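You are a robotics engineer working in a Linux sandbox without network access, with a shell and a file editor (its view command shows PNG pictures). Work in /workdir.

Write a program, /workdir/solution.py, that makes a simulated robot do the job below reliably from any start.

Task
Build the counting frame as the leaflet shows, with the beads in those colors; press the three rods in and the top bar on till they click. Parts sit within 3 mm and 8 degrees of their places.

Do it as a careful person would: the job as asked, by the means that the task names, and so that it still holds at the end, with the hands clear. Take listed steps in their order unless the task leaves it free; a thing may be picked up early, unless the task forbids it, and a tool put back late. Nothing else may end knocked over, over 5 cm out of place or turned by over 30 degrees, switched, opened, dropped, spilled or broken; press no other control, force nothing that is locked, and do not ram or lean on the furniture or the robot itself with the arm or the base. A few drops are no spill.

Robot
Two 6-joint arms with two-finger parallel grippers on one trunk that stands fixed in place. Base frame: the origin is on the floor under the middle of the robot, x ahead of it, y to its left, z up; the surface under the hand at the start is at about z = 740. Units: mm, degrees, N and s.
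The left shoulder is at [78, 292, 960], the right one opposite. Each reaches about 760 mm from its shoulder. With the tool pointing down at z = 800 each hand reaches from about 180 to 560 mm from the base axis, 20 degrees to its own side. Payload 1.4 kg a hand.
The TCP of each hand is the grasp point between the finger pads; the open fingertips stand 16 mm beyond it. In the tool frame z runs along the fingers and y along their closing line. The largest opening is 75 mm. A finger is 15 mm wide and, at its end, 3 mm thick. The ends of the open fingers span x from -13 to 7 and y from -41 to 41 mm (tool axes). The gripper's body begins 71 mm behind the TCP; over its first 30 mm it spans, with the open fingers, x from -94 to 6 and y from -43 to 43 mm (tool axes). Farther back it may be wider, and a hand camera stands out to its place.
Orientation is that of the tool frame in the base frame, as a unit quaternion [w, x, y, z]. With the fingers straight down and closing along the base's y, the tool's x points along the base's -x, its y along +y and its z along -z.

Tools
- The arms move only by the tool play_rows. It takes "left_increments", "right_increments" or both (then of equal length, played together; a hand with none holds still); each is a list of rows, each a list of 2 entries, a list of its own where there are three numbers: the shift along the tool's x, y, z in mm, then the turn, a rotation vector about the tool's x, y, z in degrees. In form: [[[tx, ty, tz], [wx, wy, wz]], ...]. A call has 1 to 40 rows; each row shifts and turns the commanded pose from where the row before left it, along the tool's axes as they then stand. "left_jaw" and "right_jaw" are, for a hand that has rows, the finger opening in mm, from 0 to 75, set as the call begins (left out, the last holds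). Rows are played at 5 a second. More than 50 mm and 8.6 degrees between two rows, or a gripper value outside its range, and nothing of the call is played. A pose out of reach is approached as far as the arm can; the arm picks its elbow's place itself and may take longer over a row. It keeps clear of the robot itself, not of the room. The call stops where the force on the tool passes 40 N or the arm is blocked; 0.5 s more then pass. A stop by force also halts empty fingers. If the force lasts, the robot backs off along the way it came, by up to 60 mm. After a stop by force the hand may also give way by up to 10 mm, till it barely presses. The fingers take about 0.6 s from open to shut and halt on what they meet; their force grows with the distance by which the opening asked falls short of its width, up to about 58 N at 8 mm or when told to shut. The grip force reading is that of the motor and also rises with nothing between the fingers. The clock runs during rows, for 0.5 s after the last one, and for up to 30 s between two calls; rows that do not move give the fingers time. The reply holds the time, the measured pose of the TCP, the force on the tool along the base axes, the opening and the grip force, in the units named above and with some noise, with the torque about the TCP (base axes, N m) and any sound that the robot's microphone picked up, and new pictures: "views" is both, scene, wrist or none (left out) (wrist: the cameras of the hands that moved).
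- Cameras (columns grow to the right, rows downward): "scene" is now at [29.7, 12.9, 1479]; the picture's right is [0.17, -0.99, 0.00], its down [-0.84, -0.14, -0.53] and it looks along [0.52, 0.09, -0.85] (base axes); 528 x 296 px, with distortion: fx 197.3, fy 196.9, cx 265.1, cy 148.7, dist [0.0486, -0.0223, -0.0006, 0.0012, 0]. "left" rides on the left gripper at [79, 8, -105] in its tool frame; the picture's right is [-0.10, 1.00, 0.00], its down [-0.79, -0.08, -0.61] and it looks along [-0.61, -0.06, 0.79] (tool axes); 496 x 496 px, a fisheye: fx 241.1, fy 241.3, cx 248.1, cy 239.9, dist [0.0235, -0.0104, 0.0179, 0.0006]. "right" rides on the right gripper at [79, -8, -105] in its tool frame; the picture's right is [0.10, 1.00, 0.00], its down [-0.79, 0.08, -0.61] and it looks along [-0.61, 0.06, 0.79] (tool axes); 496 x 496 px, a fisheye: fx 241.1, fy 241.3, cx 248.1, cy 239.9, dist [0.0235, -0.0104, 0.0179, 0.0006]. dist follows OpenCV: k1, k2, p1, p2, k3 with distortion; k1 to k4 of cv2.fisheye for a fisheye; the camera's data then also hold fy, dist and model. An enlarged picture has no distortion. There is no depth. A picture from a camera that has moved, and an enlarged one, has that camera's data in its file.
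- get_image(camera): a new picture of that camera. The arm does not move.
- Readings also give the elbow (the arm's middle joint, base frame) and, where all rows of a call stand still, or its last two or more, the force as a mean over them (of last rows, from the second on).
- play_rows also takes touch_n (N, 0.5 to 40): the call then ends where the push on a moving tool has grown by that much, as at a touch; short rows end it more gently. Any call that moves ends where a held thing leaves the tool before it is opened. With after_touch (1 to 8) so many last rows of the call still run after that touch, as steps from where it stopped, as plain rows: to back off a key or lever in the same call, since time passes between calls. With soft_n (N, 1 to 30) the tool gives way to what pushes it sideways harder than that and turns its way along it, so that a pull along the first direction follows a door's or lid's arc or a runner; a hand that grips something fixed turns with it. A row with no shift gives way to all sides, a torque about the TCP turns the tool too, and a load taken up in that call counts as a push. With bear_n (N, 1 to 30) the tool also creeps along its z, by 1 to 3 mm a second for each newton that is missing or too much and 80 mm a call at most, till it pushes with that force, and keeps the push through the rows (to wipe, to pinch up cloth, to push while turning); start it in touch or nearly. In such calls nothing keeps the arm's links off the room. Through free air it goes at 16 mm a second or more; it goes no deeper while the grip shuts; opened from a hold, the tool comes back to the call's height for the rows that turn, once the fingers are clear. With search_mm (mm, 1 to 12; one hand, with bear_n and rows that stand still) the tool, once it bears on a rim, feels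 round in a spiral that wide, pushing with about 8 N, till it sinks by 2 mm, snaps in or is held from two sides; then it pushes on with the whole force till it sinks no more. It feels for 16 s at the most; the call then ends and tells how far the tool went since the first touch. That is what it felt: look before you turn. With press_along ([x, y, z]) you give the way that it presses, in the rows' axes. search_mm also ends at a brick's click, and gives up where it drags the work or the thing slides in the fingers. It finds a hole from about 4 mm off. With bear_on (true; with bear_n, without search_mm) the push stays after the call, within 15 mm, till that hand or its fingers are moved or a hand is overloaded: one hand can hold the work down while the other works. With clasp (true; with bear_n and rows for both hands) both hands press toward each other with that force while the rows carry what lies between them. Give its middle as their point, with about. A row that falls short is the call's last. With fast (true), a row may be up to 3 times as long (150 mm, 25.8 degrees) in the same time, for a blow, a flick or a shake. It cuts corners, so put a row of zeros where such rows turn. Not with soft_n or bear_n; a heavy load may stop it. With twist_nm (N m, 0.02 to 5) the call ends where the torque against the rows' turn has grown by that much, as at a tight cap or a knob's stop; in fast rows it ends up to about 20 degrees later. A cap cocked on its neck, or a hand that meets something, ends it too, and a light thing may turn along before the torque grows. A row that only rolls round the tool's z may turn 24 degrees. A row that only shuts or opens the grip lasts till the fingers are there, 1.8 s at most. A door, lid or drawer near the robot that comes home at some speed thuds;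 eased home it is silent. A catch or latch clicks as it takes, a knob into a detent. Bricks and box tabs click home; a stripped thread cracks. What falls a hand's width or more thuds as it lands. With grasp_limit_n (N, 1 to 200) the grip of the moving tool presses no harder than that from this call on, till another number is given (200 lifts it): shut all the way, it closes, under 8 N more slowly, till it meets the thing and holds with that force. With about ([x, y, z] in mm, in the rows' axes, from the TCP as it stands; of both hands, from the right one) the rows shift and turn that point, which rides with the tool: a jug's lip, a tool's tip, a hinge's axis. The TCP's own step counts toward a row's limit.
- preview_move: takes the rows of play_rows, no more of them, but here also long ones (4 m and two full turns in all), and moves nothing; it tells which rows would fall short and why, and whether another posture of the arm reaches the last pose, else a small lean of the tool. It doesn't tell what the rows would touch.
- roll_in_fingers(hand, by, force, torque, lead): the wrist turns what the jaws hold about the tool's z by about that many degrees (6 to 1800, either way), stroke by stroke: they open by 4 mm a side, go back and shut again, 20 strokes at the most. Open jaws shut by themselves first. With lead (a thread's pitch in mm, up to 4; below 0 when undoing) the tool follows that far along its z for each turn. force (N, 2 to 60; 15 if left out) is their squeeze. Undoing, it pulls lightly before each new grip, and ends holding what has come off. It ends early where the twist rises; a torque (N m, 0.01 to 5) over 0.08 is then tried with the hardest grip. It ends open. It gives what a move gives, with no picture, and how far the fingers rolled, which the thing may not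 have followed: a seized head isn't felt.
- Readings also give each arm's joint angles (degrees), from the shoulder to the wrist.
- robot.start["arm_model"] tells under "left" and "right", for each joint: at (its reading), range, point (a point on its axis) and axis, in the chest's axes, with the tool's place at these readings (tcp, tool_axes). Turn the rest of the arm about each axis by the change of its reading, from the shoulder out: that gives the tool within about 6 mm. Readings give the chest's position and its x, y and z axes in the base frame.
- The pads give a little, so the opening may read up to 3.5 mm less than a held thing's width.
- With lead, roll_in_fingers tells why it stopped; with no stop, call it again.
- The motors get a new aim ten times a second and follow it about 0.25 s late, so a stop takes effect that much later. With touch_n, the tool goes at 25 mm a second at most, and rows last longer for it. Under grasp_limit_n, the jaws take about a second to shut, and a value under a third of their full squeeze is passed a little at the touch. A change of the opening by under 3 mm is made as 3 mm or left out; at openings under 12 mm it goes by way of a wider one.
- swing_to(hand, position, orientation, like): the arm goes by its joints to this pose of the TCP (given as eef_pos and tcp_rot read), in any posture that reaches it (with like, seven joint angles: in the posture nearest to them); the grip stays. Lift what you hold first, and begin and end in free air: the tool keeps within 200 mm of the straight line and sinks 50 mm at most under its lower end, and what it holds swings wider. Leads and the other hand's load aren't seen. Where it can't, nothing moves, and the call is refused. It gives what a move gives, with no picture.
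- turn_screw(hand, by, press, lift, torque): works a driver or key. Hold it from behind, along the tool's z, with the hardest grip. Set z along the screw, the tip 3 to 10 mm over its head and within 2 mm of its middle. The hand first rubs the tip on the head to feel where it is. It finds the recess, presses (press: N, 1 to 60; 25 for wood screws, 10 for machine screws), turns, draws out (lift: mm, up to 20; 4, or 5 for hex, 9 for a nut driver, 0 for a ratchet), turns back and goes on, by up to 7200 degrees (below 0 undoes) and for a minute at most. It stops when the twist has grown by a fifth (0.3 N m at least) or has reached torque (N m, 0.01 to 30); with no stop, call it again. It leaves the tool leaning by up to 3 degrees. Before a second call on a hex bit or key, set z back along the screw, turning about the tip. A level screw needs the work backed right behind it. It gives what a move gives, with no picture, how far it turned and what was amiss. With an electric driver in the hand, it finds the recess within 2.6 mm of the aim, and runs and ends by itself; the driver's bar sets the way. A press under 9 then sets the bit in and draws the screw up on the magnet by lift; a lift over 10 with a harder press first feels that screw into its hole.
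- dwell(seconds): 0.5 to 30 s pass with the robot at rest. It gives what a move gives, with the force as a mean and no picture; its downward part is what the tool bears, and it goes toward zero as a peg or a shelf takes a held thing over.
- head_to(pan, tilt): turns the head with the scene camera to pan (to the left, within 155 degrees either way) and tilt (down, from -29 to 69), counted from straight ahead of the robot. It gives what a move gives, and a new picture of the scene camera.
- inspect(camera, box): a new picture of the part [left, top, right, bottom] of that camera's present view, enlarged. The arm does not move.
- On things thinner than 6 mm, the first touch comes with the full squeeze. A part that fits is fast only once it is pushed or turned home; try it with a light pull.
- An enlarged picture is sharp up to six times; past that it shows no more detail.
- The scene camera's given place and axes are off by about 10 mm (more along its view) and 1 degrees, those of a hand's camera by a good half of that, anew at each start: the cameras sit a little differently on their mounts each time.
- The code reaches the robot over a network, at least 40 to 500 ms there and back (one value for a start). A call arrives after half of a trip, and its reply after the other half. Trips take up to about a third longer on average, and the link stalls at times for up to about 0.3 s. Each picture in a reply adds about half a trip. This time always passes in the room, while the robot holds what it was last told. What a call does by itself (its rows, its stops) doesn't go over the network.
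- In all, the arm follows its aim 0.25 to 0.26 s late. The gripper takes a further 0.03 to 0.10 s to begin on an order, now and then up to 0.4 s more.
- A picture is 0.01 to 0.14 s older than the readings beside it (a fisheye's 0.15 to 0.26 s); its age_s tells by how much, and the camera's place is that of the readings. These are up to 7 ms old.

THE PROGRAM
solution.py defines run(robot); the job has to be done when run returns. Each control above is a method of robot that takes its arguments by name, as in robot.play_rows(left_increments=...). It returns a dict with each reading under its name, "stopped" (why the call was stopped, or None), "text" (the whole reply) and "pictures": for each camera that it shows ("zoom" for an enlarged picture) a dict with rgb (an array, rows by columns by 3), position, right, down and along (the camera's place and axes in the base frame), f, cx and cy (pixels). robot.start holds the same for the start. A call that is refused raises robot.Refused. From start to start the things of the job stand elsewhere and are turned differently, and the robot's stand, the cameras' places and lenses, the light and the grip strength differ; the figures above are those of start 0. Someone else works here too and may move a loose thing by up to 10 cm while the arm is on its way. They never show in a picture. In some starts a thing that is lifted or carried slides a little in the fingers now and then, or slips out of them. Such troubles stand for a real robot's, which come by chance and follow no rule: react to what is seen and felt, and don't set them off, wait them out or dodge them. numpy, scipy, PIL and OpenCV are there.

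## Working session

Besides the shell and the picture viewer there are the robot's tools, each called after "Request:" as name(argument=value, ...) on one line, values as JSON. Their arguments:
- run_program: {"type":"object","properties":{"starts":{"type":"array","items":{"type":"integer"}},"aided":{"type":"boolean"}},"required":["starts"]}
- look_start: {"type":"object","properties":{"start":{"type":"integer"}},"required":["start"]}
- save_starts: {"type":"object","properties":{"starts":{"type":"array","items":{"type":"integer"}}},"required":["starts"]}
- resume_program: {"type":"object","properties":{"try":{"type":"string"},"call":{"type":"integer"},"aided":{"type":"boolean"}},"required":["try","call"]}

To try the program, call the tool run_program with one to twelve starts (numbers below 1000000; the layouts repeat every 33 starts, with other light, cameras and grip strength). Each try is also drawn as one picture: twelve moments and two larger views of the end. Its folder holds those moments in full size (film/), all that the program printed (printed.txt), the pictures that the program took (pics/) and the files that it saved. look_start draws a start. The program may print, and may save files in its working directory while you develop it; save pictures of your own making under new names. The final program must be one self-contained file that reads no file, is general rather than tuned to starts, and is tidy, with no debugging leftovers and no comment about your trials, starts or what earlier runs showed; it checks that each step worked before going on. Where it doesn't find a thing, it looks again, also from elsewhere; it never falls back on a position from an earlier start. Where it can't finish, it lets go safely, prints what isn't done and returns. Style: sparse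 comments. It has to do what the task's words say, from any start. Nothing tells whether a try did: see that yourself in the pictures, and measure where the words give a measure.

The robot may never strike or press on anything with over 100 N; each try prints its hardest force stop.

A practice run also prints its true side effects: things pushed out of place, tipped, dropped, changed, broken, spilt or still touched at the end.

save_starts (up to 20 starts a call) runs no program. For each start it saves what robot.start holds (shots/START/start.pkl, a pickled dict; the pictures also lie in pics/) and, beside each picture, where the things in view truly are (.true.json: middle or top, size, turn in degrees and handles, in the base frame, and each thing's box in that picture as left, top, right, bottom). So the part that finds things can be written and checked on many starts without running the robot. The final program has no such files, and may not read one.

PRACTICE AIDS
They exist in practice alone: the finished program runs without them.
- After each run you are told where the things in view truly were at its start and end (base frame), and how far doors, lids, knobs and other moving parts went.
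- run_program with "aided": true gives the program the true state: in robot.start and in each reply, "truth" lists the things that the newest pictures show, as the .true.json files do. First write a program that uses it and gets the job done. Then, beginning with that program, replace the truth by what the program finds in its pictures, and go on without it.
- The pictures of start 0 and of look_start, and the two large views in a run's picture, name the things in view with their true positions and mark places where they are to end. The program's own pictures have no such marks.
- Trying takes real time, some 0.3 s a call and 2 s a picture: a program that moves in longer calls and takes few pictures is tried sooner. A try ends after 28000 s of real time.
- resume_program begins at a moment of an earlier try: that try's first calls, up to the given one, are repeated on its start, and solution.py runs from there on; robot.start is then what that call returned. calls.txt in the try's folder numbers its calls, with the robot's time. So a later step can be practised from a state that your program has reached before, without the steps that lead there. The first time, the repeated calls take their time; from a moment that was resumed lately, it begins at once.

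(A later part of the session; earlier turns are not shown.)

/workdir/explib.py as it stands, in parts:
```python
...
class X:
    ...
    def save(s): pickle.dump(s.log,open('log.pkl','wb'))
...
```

```bash
cd /workdir && cat src/h_job.py
```

```text
# ---------------------------------------------------------------- the job

STAGES = ([("rod", c, 0) for c in range(3)]
         + [(colour, c, level) for c, colour in enumerate(COLUMNS) for level in range(4)]
         + [("beam", 1, 0)] + [("yellow", c, 0) for c in range(3)] + [("bar", 1, 0)])
PARKED = {name: frame((210, 470 * s, 1000), tool_turn(20 * s, 0)) for name, s in SIDE.items()}
SIGHTINGS = (((330, 170, 960), -15, 0), ((360, 20, 940), -70, 15),
             ((330, 280, 880), 0, -10), ((430, 240, 900), -20, 35))
IN_HAND = np.array([2, 0.3, 2, 0.7, 3, 0.7])
SLID, SWUNG = (6, 1, 6, 0, 10, 0), (20, 0, 25, 0, 30, 0)
SWEEP = ((0, 2.5), (0.6, 2.5), (1.2, 2.5), (1.8, 2.5), (2.3, 2.2), (2.7, 1.6), (3.1, 1), (3.5, 0.4))
PRESSES = ((6, 0), (10, 0), (14, 0), (14, 3), (18, 0), (18, 4), (22, 0), (22, 5), (26, 0), (26, 5))
NUDGES = (1, 2, 2.5, 2, 3, 2, 3, 4)
TRIES = 9


class Job(World):
    def __init__(self, robot):
        super().__init__(robot)
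        self.fitted, self.busy, self.pics, self.trouble = {}, None, [], None

    # ------------------------------------------------------------ moving and looking

    def park(self, arm):
        if norm(arm.miss(PARKED[arm.name])) > 25:
            self.travel(arm, PARKED[arm.name], alone=False)

    def park_both(self):
        for arm in self.arms:
            self.park(arm)

    def travel(self, arm, goal, gap=None, alone=True):
        for other in self.arms:
            if alone and other is not arm:
                self.park(other)
        body = Body(arm, max(arm.gap, gap or 0), arm.held, arm.held and arm.held.own)
        stops, room = route(arm, goal, body, self.balls())
        if room < 0: note(f"room{room:.0f}") #dbg
        if room < -16:
            raise Trouble("there is no clear way")
        qs = [arm.joints(chain(arm.name, q)[0])[0] for q in sweep(arm.name, stops, 30)]
        qs.insert(-1, 0.25 * qs[max(len(qs) - 2, 0)] + 0.75 * qs[-1])
        arm.go(qs, gap, free=True)

    def settle(self, arm, T, within, about=(0, 0, 0)):
        for _ in range(3):
            if norm(arm.miss(T, about) * (1, 1, 0.5)) > within:
                arm.line(T, 6)
        if norm(arm.miss(T, about)[:2]) > max(2.5, within): note("m", arm.miss(T, about)) #dbg
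        if norm(arm.miss(T, about)) > 9:
            raise Trouble("something is in the hand's way")

    def make_out(self, arm, thing, spread, restarts=20):
        """Whether the last pictures show a thing where it was, or shifted by about this spread."""
        least = 0.44 if thing is self.foot else 0.5
        if thing is arm.held:
            least = 0.33 if thing.shape == "bead" else 0.4
        fit = self.sight(arm, self.pics, thing, least)
        if not fit:
            note("retry", thing.kind, f"p{self.robot.n}") #dbg
            thing.loosen(spread)
            self.belief.forget(arm.index[REST], 2.5 * WOBBLE, 0.7)
            fit = self.sight(arm, self.pics, thing, least + restarts / 1000, restarts)
        if fit and fit.share < least + 0.12: note(f"{thing.kind[:2]}{fit.share * 100:.0f}") #dbg
        return bool(fit)

    def check_load(self, arm):
        self.pics = [self.photo(arm)]
        self.make_out(arm, arm.held, SWUNG if arm.held.kind == "rod" else SLID, 150)

    def look(self, arm, *things, others=0, closely=None):
        """Takes pictures, which have to show these things; returns how far off they were."""
        pic = self.photo(arm)
        self.pics = [pic]
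        if closely is not None:
            corner = np.clip(pic.project(closely) - 80, 0, pic.size - 160)
            self.pics.append(self.photo(arm, np.r_[corner, corner + 160]))
        before = [inv(arm.pose) @ t.pose for t in things]
        for thing in [t for t in self.in_view(pic) if t not in things][:others]:
            self.sight(arm, [pic], thing)
        for thing in things:
            if not self.make_out(arm, thing, SLID if thing is arm.held else SET_DOWN):
                raise Trouble(f"the {thing.kind} part is not where it was")
        off = max(norm((inv(arm.pose) @ t.pose - T)[:3, 3]) for t, T in zip(things, before))
        if off > 3: note(f"d{off:.0f}") #dbg
        return off

    def survey(self):
        self.park_both()
        whole, pics = self.scene_pictures()
        for thing in self.placed():
            if not self.sight(self.head, pics, thing, 0.55) and not self.hidden(self.head, whole, thing):
                note("lost", thing.kind, thing.pose[:2, 3].round()) #dbg
                thing.lose()
        self.hints = []
        self.find(self.head, pics)
        self.map_clutter(whole)
        if self.lost(): note("missing", [t.kind for t in self.lost()]) #dbg

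    def lookout(self, point):
        """An arm and a pose from which its camera looks freely at this point of the table."""
        balls, best = self.balls(), (np.inf, None, None)
        tall = balls[(balls[:, 2] > TABLE + 16) & (norm(balls[:, :3] - point, axis=1) > 25)]
        for arm in self.arms:
            body = Body(arm, 75, arm.held, arm.held and arm.held.own)
            for yaw, tilt, away, up in itertools.product(range(-60, 61, 20), (0, 20, 40), (0, 50, 110), (130, 200)):
                T = frame(point + spin(2, yaw) @ (-away, 0, up), tool_turn(yaw, tilt))
                eye = (T @ arm.nominal)[:3, 3]
                ray = unit(eye - point)
                if not -25 < np.degrees(np.arccos(ray[2])) - tilt < 25:
                    continue
                free = np.min(norm(np.cross(tall[:, :3] - point, ray), axis=1) - tall[:, 3], initial=25)
                cost = norm(eye - point) / 100 - free / 6 + 5 * bool(arm.held)
                if cost < best[0]:
                    best = min(best, (cost + cost_at(arm, body, balls, [T]), arm, T), key=lambda view: view[0])
        return best[1:]

    def search(self, found):
        """Looks with the hands' cameras at likely places, then all over, till enough is found."""
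        places = [p for _, kind, p in sorted(self.hints, key=lambda hint: -hint[0]) if self.lost(kind)][:6]
        places += [t.last for t in self.lost() if t.last is not None]
        places += [(x, y, 0) for x in (640, 480, 320) for y in (-80, 100, -260, 280)]
        missing = len(self.lost())
        for x, y, _ in places:
            if found():
                break
            arm, T = self.lookout(np.array([x, y, TABLE + 8]))
            note("search", round(x), round(y)) #dbg
            if arm:
                self.travel(arm, T, None if arm.held else 75)
                pic = self.photo(arm)
                for thing in self.in_view(pic)[:4]:
                    self.sight(arm, [pic], thing)
                self.find(arm, [pic])
        if len(self.lost()) < missing:
            self.park_both()
            self.map_clutter(self.photo(self.head))

    def calibrate(self, arm):
        s = SIDE[arm.name]
        for i, (place, yaw, tilt) in enumerate(SIGHTINGS):
            self.travel(arm, frame(np.multiply(place, (1, s, 1)), tool_turn(yaw * s, tilt)), 75 if i < 2 else 36)
            pic = self.photo(arm)
            self.sight_fingers(arm, [pic])
            if i < 2:
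                self.get_bearings(arm, pic)
            for thing in self.in_view(self.placed_picture(arm, pic), 360)[:9]:
                self.sight(arm, [pic], thing)

    def recover(self):
        """Backs out of tight places, sees what the hands still hold, and looks at it all anew."""
        for arm in self.arms:
            arm.wait()
            if arm.held and not arm.grips(arm.held):
                note("DROPPED") #dbg
                arm.held.lose()
                arm.held = None
            if arm.way_out:
                (T, gap), arm.way_out = arm.way_out, None
                if not arm.held:
                    arm.wait(jaw=gap)
                arm.line(T)
            if arm.held:
                self.check_load(arm)
        self.survey()

    # ------------------------------------------------------------ taking and laying down

    def approach(self, hold, gap):
        """Brings the fingers to a thing, by sight."""
        arm, thing = hold.arm, hold.thing.holder or hold.thing
        if hold.cost > 5: note(f"{arm.name[0].upper()}{hold.key}c{hold.cost:.0f}".replace(" ", "")) #dbg
        self.travel(arm, hold.tool(1), gap)
        arm.way_out = (hold.tool(1), gap)
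        for _ in range(3):
            try:
                off = self.look(arm, thing, others=2)
            except Trouble:
                self.doubt(thing)
                self.find(arm, self.pics)
                raise
            arm.line(hold.tool(0.7), 8)
            if off < 2.5:
                break
        self.settle(arm, hold.tool(0.7), 5)
        arm.line(hold.tool(), 8)
        self.settle(arm, hold.tool(), 1.8)

    def grip(self, hold):
        hold.arm.wait(4, jaw=0)
        if not hold.arm.grips(hold.thing):
            hold.thing.lose()
            raise Trouble(f"the fingers missed the {hold.thing.kind} part")

    def take(self, hold):
        arm, thing = hold.arm, hold.thing
        self.approach(hold, OPEN[thing.shape])
        before = arm.pose
        self.grip(hold)
        own = inv(arm.pose) @ thing.pose
        y, z = np.array([0, 1, 0]), unit(own[:3, 2] * (1, 0, 1))
        thing.put(frame(own[:3, 3] * (1, 0, 1), np.c_[np.cross(y, z), y, z]), IN_HAND, arm)
        thing.loosen(np.multiply((0.5, 0, 0.5, 0, 0, 0), norm(arm.miss(before) @ before[:3, :3] * (1, 0, 1))))
        arm.held, arm.tries = thing, 0
        arm.way_out = (raised(arm.pose, 42) if thing.kind == "rod" else shifted(arm.pose, hold.away), OPEN[thing.shape])
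        self.back_out(arm)

    def back_out(self, arm):
        arm.line(arm.way_out[0], 10)
        arm.way_out = None

    def spots(self, arm, thing):
        """Poses where a thing could lie on the table clear of all else, the handiest first."""
        balls = self.balls(thing)
        others, ground = cKDTree(balls[balls[:, 2] < TABLE + 60, :2]), cKDTree(self.ground)
        found = []
        for x, y in self.ground[::7]:
            for yaw in (0,) if thing.shape == "bead" else range(0, 360 if thing.kind == "rod" else 180, 30):
                T = lying(thing.kind, x, y, yaw)
                P = carry(T, thing.model.balls[:, :3])[:, :2]
                room = others.query(P)[0].min()
                if room > 24 and ground.query(P)[0].max() < 8:
                    reach = np.hypot(x - 60, y - 300 * SIDE[arm.name])
                    found.append((abs(reach - 460) / 100 + abs(y) / 400 + 30 / min(room, 60), T))
        return [T for _, T in sorted(found, key=lambda pair: pair[0])]

    def lay_for(self, arm, thing, G, seat=None):
        """A pose to lay a thing in with this grip, from where it can be brought to the seat."""
        balls, puts, tried = self.balls(thing), {}, []
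        stand_in = Thing(thing.kind, Belief())
        for spot in self.spots(arm, thing):
            if any(norm((spot - T)[:3, 3]) < 30 and np.allclose(spot[:3, :3], T[:3, :3]) for T in tried):
                continue
            cost, T = best_lay(arm, thing, G, spot, balls)
            if cost < 5:
                stand_in.put(spot)
                if seat is None or plan(self.arms, [stand_in], seat, self.foot.pose, lambda _: balls, puts)[1]:
                    return T
                tried.append(spot)
                if len(tried) > 12:
                    break
        return None

    def lay_down(self, arm, T):
        thing = arm.held
        note("lay", T[:2, 3].round()) #dbg
        self.travel(arm, raised(T, 40) @ inv(thing.own))
        arm.way_out = (arm.pose, OPEN[thing.shape])
        self.check_load(arm)
        for other in self.in_view(self.pics[0])[:4]:
            self.sight(arm, self.pics, other)
        arm.line(raised(T, 10) @ inv(thing.own), 10)
        arm.line(raised(T, -1) @ inv(thing.own), 4)
        arm.wait(jaw=OPEN[thing.shape])
        thing.put(lying(thing.kind, *thing.pose[:2, 3], heading_of(T[:3, 2 * (thing.kind == "rod")])), SET_DOWN)
        arm.held = None
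        self.back_out(arm)

    def relay(self, things, seat):
        """Moves one of these things to where it is handier, if it can."""
        for thing in things:
            options = holds(self.arms, thing, self.balls(thing))
            for hold in list({(h.arm, h.key): h for h in options[::-1]}.values())[::-1][:6]:
                T = self.lay_for(hold.arm, thing, hold.G, seat)
                if T is not None:
                    self.take(hold)
                    self.lay_down(hold.arm, best_lay(hold.arm, thing, inv(thing.own), T, self.balls())[1])
                    return True
        return False

    def rake(self, things):
        """Pulls one of these things nearer with the shut fingertips, if it can."""
        for thing in things:
            choice = thing.kind != "rod" and best_rake(self.arms, thing, self.balls(thing), self.ground)
            if choice:
                (hold, by, T), arm = choice, choice[0].arm
                note("rake", thing.kind, thing.pose[:2, 3].round(), by[:2].round()) #dbg
                self.approach(hold, 0)
                arm.way_out = (shifted(hold.tool(1), by / 2), 0)
                pull = (shifted(hold.tool(), by), unit(by) - 3 * UP, int(norm(by) / 4))
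                arm.press([(hold.tool(), -3 * UP, 4), pull], (7.8, 0, 16))
                arm.way_out = (raised(arm.pose, 35), 0)
                self.back_out(arm)
                thing.lose()
                thing.last = T[:3, 3]
                self.find(arm, [self.photo(arm)])
                self.survey()
                return True
        return False

    def haul(self):
        """Pulls the foot a little nearer by one of its posts."""
        choice = best_haul(self.arms, self.foot, self.balls(self.foot))
        if not choice:
            raise Trouble("the foot is out of reach")
        (hold, by, T), arm = choice, choice[0].arm
        note("haul", round(bar_reach(self.arms, self.foot.pose)), by[:2].round(), T[:2, 3].round(), round(yaw_of(T))) #dbg
        self.approach(hold, OPEN["foot"])
        self.grip(hold)
        way, goal = unit(by), shifted(arm.pose, by)
        arm.press([(arm.pose, 5 * way, 3), (goal, 6 * way, int(norm(by) / 4))])
        for force in (8, 10, 12, 14):
            if arm.miss(goal) @ way > 6:
                arm.press([(goal, force * way, 3)])
        note(arm.miss(goal)) #dbg
        arm.press([(arm.pose, 0 * way, 4)])
        arm.way_out = (shifted(arm.pose, hold.away), OPEN["foot"])
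        arm.wait(jaw=OPEN["foot"])
        self.back_out(arm)
        self.foot.put(T, (8, 8, 0.4, 0.3, 0.3, 4))
        self.survey()
        note(self.foot.pose[:2, 3].round(), round(yaw_of(self.foot.pose))) #dbg

    def is_awkward(self, thing):
        """Whether a part lies where the growing frame would put it out of reach."""
        built = joined([("foot", np.eye(4))] + [(stage[0], seat_for(*stage)) for stage in STAGES[:-2]])
        later = [built.balls_at(self.foot.pose), self.balls(thing, self.foot, self.rack)]
        later += [MODELS["rack"].balls_at(rack.pose) for rack in self.placed("rack")]
        options = holds(self.arms, thing, np.vstack(later))
        return not options or options[0].cost > 5

    def lay_out(self):
        """Moves the parts that would be hard to get at later."""
        self.empty_hands()
        self.find_foot()
        for thing in self.things:
            for _ in range(3):
                if thing.kind in ("foot", "rack", "rod") or thing.base is None or not self.is_awkward(thing):
                    break
                note("behind", thing.kind, thing.pose[:2, 3].round()) #dbg
                if not (self.relay([thing], None) or self.rake([thing])):
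                    break

    def find_foot(self):
        """Makes sure that the foot's place is known, and within reach."""
        for _ in range(6):
            self.search(lambda: self.foot.base is not None)
            if self.foot.base is None:
                raise Trouble("the foot can't be found")
            if bar_reach(self.arms, self.foot.pose) > (4 if self.fitted else 10):
                return
            self.empty_hands()
            self.haul()

    def fetch(self, kind, seat):
        """Returns an arm that holds such a part in a way that can bring it to the seat."""
        for arm in self.arms:
            if arm.held and (arm.held.kind != kind or arm.tries >= 2 or self.put_for(arm, seat)[0] == np.inf):
                self.put_away(arm)
            if arm.held:
                return arm

        def loose():
            return [t for t in self.things if t.kind == kind and t.base is not None
                    and t not in self.fitted.values() and (t.holder or t).base is not None]

        for _ in range(6):
            self.search(loose)
            hold = plan(self.arms, loose(), seat, self.foot.pose, self.balls, {})[1]
            if hold:
                self.take(hold)
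                return hold.arm
            if not (self.relay(loose(), seat) or self.rake(loose())):
                break
        if not loose():
            raise Trouble(f"a {kind} part can't be found")
        for thing in loose():
            self.doubt(thing)
        raise Trouble(f"no {kind} part is within reach")

    def put_away(self, arm):
        T = self.lay_for(arm, arm.held, inv(arm.held.own))
        if T is None:
            raise Trouble(f"there is no place to lay the {arm.held.kind} part down")
        self.lay_down(arm, T)

    # ------------------------------------------------------------ fitting

    def put_for(self, arm, seat):
        return best_put(arm, arm.held, inv(arm.held.own), seat, self.foot.pose, self.balls())

    def mount(self, arm, stage):
        """Brings the held part to its seat on the frame and lets go of it."""
        thing, seat = arm.held, seat_for(*stage)
        cost, yaw, choice = self.put_for(arm, seat)
        arm.tries += 1
        if cost == np.inf:
            raise Trouble(f"the {thing.kind} part can't be brought to its place like this")
        top, gap = entry(thing, seat), WIDTH[thing.shape] + (16 if thing.kind == "rod" else 6)

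        def aim(height, lean=0 * UP, aside=0):
            T = raised(self.foot.pose @ seat @ flat(0, 0, 0, yaw), height)
            return shifted(leaning(T, lean), aside) @ inv(thing.own)

        def height():
            point = ROD_END * (thing.kind == "rod")
            off = carry(thing.pose, point) - carry(self.foot.pose @ seat, point)
            return off[2] if norm(off[:2]) < 9 else top

        self.travel(arm, aim(top + 14))
        arm.way_out = (aim(top + 14), gap)
        (self.plug if thing.kind == "rod" else self.thread)(arm, aim, height, top, choice)
        arm.way_out = (backed(arm.pose) if thing.kind == "rod" else aim(top + 14), gap)
        arm.wait(jaw=gap)
        arm.held, self.fitted[stage] = None, thing
        thing.put(seat, holder=self.foot)
        self.back_out(arm)

    def press_home(self, arm, clicks):
        """Presses the held part down ever harder, till more than so many clicks were heard."""
        T, about = arm.pose, arm.held.own[:3, 3]
        for force, rocking in PRESSES:
            if arm.clicks > clicks or norm(arm.miss(T, about)) > 6 + 0.8 * force:
                break
            cone = circle(rocking, -force, n=6)[[*range(6), 0]] if rocking else []
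            arm.press([(T, push, 2) for push in cone] + [(T, -force * UP, 4)], about)
            if arm.clicks > clicks: note(f"F{force}{'r' * bool(rocking)}") #dbg
        arm.press([(T, 0 * UP, 6)], about)
        return arm.clicks > clicks

    def lower(self, arm, aim, height, top, level):
        """Lowers the held part to a level, and nudges it off any ledge that it catches on."""
        about = arm.held.own[:3, 3]
        arm.line(aim(level), 4 if level >= top - 16 else 8)
        ledge = min(top, height() + (height() - level) / 3)
        for push in NUDGES:
            if height() < level + 7.5:
                break
            way = unit(arm.miss(aim(ledge), about) * (1, 1, 0))
            arm.press([(aim(ledge - 3), push * way - 2 * UP, 4)], about)
            note("n") #dbg
            if height() < ledge - 4:
                arm.line(aim(level), 4)
        if height() > level + 5:
            arm.line(aim(level - 2), 4)
        if height() >= max(level + 5, (top - 15) * (arm.held.shape == "bead")): note(f"stuck{top - height():.0f}") #dbg
        return height() < max(level + 5, (top - 15) * (arm.held.shape == "bead"))

    def look_past(self, arm, over):
        """Looks at the load and the frame below it; again from aside if a long part may hide the frame."""
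        thing = arm.held
        try:
            return self.look(arm, thing, self.foot, closely=raised(thing.pose, -15)[:3, 3])
        except Trouble:
            body = Body(arm, arm.gap, thing, thing.own)
            views = [over() @ frame((0, y * SIDE[arm.name], z)) for y in (-35, 50) for z in (0, -15)]
            views = [T for T in views if cost_at(arm, body, self.balls(), [T]) < np.inf]
            if thing.shape == "bead" or not views:
                raise
        note("aside") #dbg
        self.travel(arm, views[0])
        self.look(arm, thing, self.foot)
        arm.line(over(), 8)
        return 0.0

    def thread(self, arm, aim, height, top, release):
        """Lowers a bead or a bar over the tips and down to where it is let go."""
        thing, clicks = arm.held, arm.clicks
        for _ in range(4):
            for _ in range(3):
                off = self.look_past(arm, lambda: aim(top + 14))
                arm.line(aim(top + 7), 5)
                if off < 1.5:
                    break
            self.settle(arm, aim(top + 7), 1.0)
            levels = sorted({max(top - 16, release), release}, reverse=True)
            if (all(self.lower(arm, aim, height, top, level) for level in levels)
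                    and (thing.kind != "bar" or self.press_home(arm, clicks))):
                return
            arm.line(aim(top + 14), 8)
            thing.loosen(IN_HAND)
        raise Trouble(f"the {thing.kind} part doesn't go on")

    def plug(self, arm, aim, height, top, lean):
        """Sets a rod's leaning end on the rim of its hole, slides it in, rights it and presses."""
        rod, lean, clicks, touched = arm.held, np.array(lean), arm.clicks, None
        way, hole = unit(lean), carry(inv(self.foot.pose) @ aim(top) @ rod.own, ROD_END)

        def look(*things):
            return self.look(arm, *things, self.foot, closely=carry(rod.pose, ROD_END + 10 * UP))

        for dither in (0, 0, 1.5, -1.5, 3, -3):
            side = dither * np.cross(UP, way)
            start = side - 5 * way
            for _ in range(3):
                arm.line(aim(top + 10, lean, start), 6)
                if look(rod) < 2:
                    break
            if touched is not None:
                rod.pin(ROD_END, touched, hole + UP * lean_of(inv(touched) @ rod.own) / 10, [2], 3)
            end = carry(rod.own, ROD_END)
            arm.line(aim(top + 4, lean, start), 3)
            self.settle(arm, aim(top + 4, lean, start), 1.2, end)
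            idle = arm.bearing()
            arm.press([(aim(top, lean, start), 0 * UP, 3), (aim(top - 1, lean, start), -1.5 * UP, 2)], end)
            for push, down in SWEEP:
                arm.press([(aim(top - 1, lean, side), push * way - down * UP, 3)], end)
                past = arm.miss(aim(top), end) @ way < -3 - push
                if past or push > 1.5 and arm.bearing() - idle < 3.3:
                    break
            note(f"s{push}:{-arm.miss(aim(top), end) @ way:.0f}:{arm.reply[arm.name + '_force'][2] - idle:.0f}") #dbg
            if not past:
                arm.press([(aim(top - 3), 1.5 * way - 3 * UP, 8), (aim(top - 6), -3 * UP, 3)], end)
            if height() < top - 3 and not past:
                arm.press([(aim(2), -3 * UP, 4)], end)
                sunk = top - height() - GIVE * (arm.bearing() - idle)
                note(f"k{sunk:.0f}") #dbg
                if sunk > 4:
                    look()
                    rod.loosen((0, 0, 0, 0.3, 3, 0))
                    rod.pin(ROD_END + 4 * UP, inv(arm.pose) @ self.foot.pose, hole, [0, 1], 8)
                    arm.press([(aim(2), -3 * UP, 4)], end)
                    if height() < top - 5 and self.press_home(arm, clicks):
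                        return
            note(f"miss{height():.0f}") #dbg
            look()
            touched = inv(arm.pose) @ self.foot.pose
            arm.line(raised(arm.pose, top + 12 - height()), 4)
            rod.loosen((0.5, 0, 1, 0.3, 2.5, 0))
        raise Trouble("a rod doesn't go into its hole")

    def side_view(self, point, tried):
        """An arm, a pose and a heading to see a point of the frame from one of its long sides."""
        balls, best = self.balls(), (np.inf, None, None, None)
        for arm in self.arms:
            body = Body(arm, max(arm.gap, 30), arm.held, arm.held and arm.held.own)
            for side, off, away, up in itertools.product((90, -90), range(-60, 61, 10), (60, 90), (35, 60, 100)):
                yaw = yaw_of(self.foot.pose) + side + off
                cost = ((abs(off) + away + up) / 20 + 6 * (arm is not self.busy)
                        + 10 * sum(abs(wrap(yaw - other)) < 25 for other in tried))
                if cost < best[0]:
                    T = frame(point + spin(2, yaw) @ (-away, 0, up), tool_turn(yaw, 46))
                    best = min(best, (cost + cost_at(arm, body, balls, [T]), arm, T, yaw), key=lambda view: view[0])
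        return best[1:]

    def is_seated(self, stage):
        """Looks at a seat, from several places if need be."""
        kind, seat, tried = stage[0], seat_for(*stage), []
        for _ in range(3):
            point = raised(self.foot.pose @ seat, half_height(kind))[:3, 3]
            arm, T, yaw = self.side_view(point, tried)
            if not arm:
                raise Trouble("the frame can't be seen from its side")
            self.travel(arm, T, None if arm.held else max(arm.gap, 30))
            self.look(arm, self.foot, closely=point if kind in BEADS else None)
            if self.shows_seated(arm, self.pics, kind, seat):
                return True
            tried.append(yaw)
        return False

    # ------------------------------------------------------------ the whole

    def begin(self):
        for arm in self.arms:
            arm.line(PARKED[arm.name], 30)
        self.robot.head_to(pan=-6, tilt=60)
        self.survey()
        for arm in self.arms:
            self.calibrate(arm)
        self.search(lambda: not self.lost())

    def adopt(self, stage):
        """Sees whether a part that slipped over its seat went there; what must click is taken anew."""
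        seat = seat_for(*stage)
        for thing in self.lost(stage[0]):
            if (thing.last is not None and norm(thing.last[:2] - (self.foot.pose @ seat)[:2, 3]) < 20
                    and self.is_seated(stage)):
                note("adopted") #dbg
                if thing.kind in ("rod", "bar"):
                    thing.put(self.foot.pose @ raised(seat, 2), (1, 1, 2, 1, 1, 1))
                else:
                    self.fitted[stage] = thing
                    thing.put(seat, holder=self.foot)
                return

    def do(self, stage):
        self.find_foot()
        if stage not in self.fitted:
            self.adopt(stage)
        if stage not in self.fitted:
            self.busy = self.fetch(stage[0], seat_for(*stage))
            self.mount(self.busy, stage)
        if not self.is_seated(stage):
            self.fitted.pop(stage).lose()
            raise Trouble(f"the {stage[0]} part is not in its place")

    def persist(self, action, *arguments):
        """Does something, again and again after trouble; returns whether it worked."""
        for _ in range(TRIES):
            try:
                if self.trouble:
                    self.recover()
                action(*arguments)
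                self.trouble = None
                return True
            except (Trouble, self.robot.Refused) as error:
                note(f"\n  !! #{len(self.robot.log)} p{self.robot.n} {error} !!") #dbg
                self.trouble = error
        return False

    def empty_hands(self):
        for arm in self.arms:
            if arm.held:
                self.put_away(arm)

    def withdraw(self):
        self.empty_hands()
        self.park_both()

    def build(self):
        stages = list(STAGES)
        if self.persist(self.begin):
            self.persist(self.lay_out)
            note("|0") #dbg
            while stages and self.persist(self.do, stages[0]):
                stages.pop(0)
                note(f"|{len(STAGES) - len(stages)}") #dbg
        if stages:
            print(f"Not finished, as {self.trouble}. Still to be fitted:", ", ".join(stage[0] for stage in stages))
        else:
            print("The counting frame is built.")
        if not self.persist(self.withdraw):
            print(f"The hands are not parked, as {self.trouble}.")


def run(robot):
    Job(robot).build()
```

```bash
cd /workdir && python -c "
from PIL import Image
import glob
fs=['434_right','435_zoom','436_zoom','438_zoom','456_right','457_zoom','458_zoom','460_zoom']
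W=480
M=Image.new('RGB',(W*4,W*2))
for i,f in enumerate(fs):
    im=Image.open(f'runs/037_start163/pics/{f}.png').convert('RGB');s=W/max(im.size);im=im.resize((int(im.size[0]*s),int(im.size[1]*s)));M.paste(im,((i%4)*W,(i//4)*W))
M.save('tmp/m.png')
fs=['510_zoom','513_zoom','517_zoom']
W=640
M=Image.new('RGB',(W*3,W))
for i,f in enumerate(fs):
    im=Image.open(f'runs/037_start163/pics/{f}.png').convert('RGB');print(im.size);s=W/max(im.size);im=im.resize((int(im.size[0]*s),int(im.size[1]*s)));M.paste(im,((i%4)*W,(i//4)*W))
M.save('tmp/m2.png')
"
```

```text
(496, 496)
(496, 496)
(496, 496)
```

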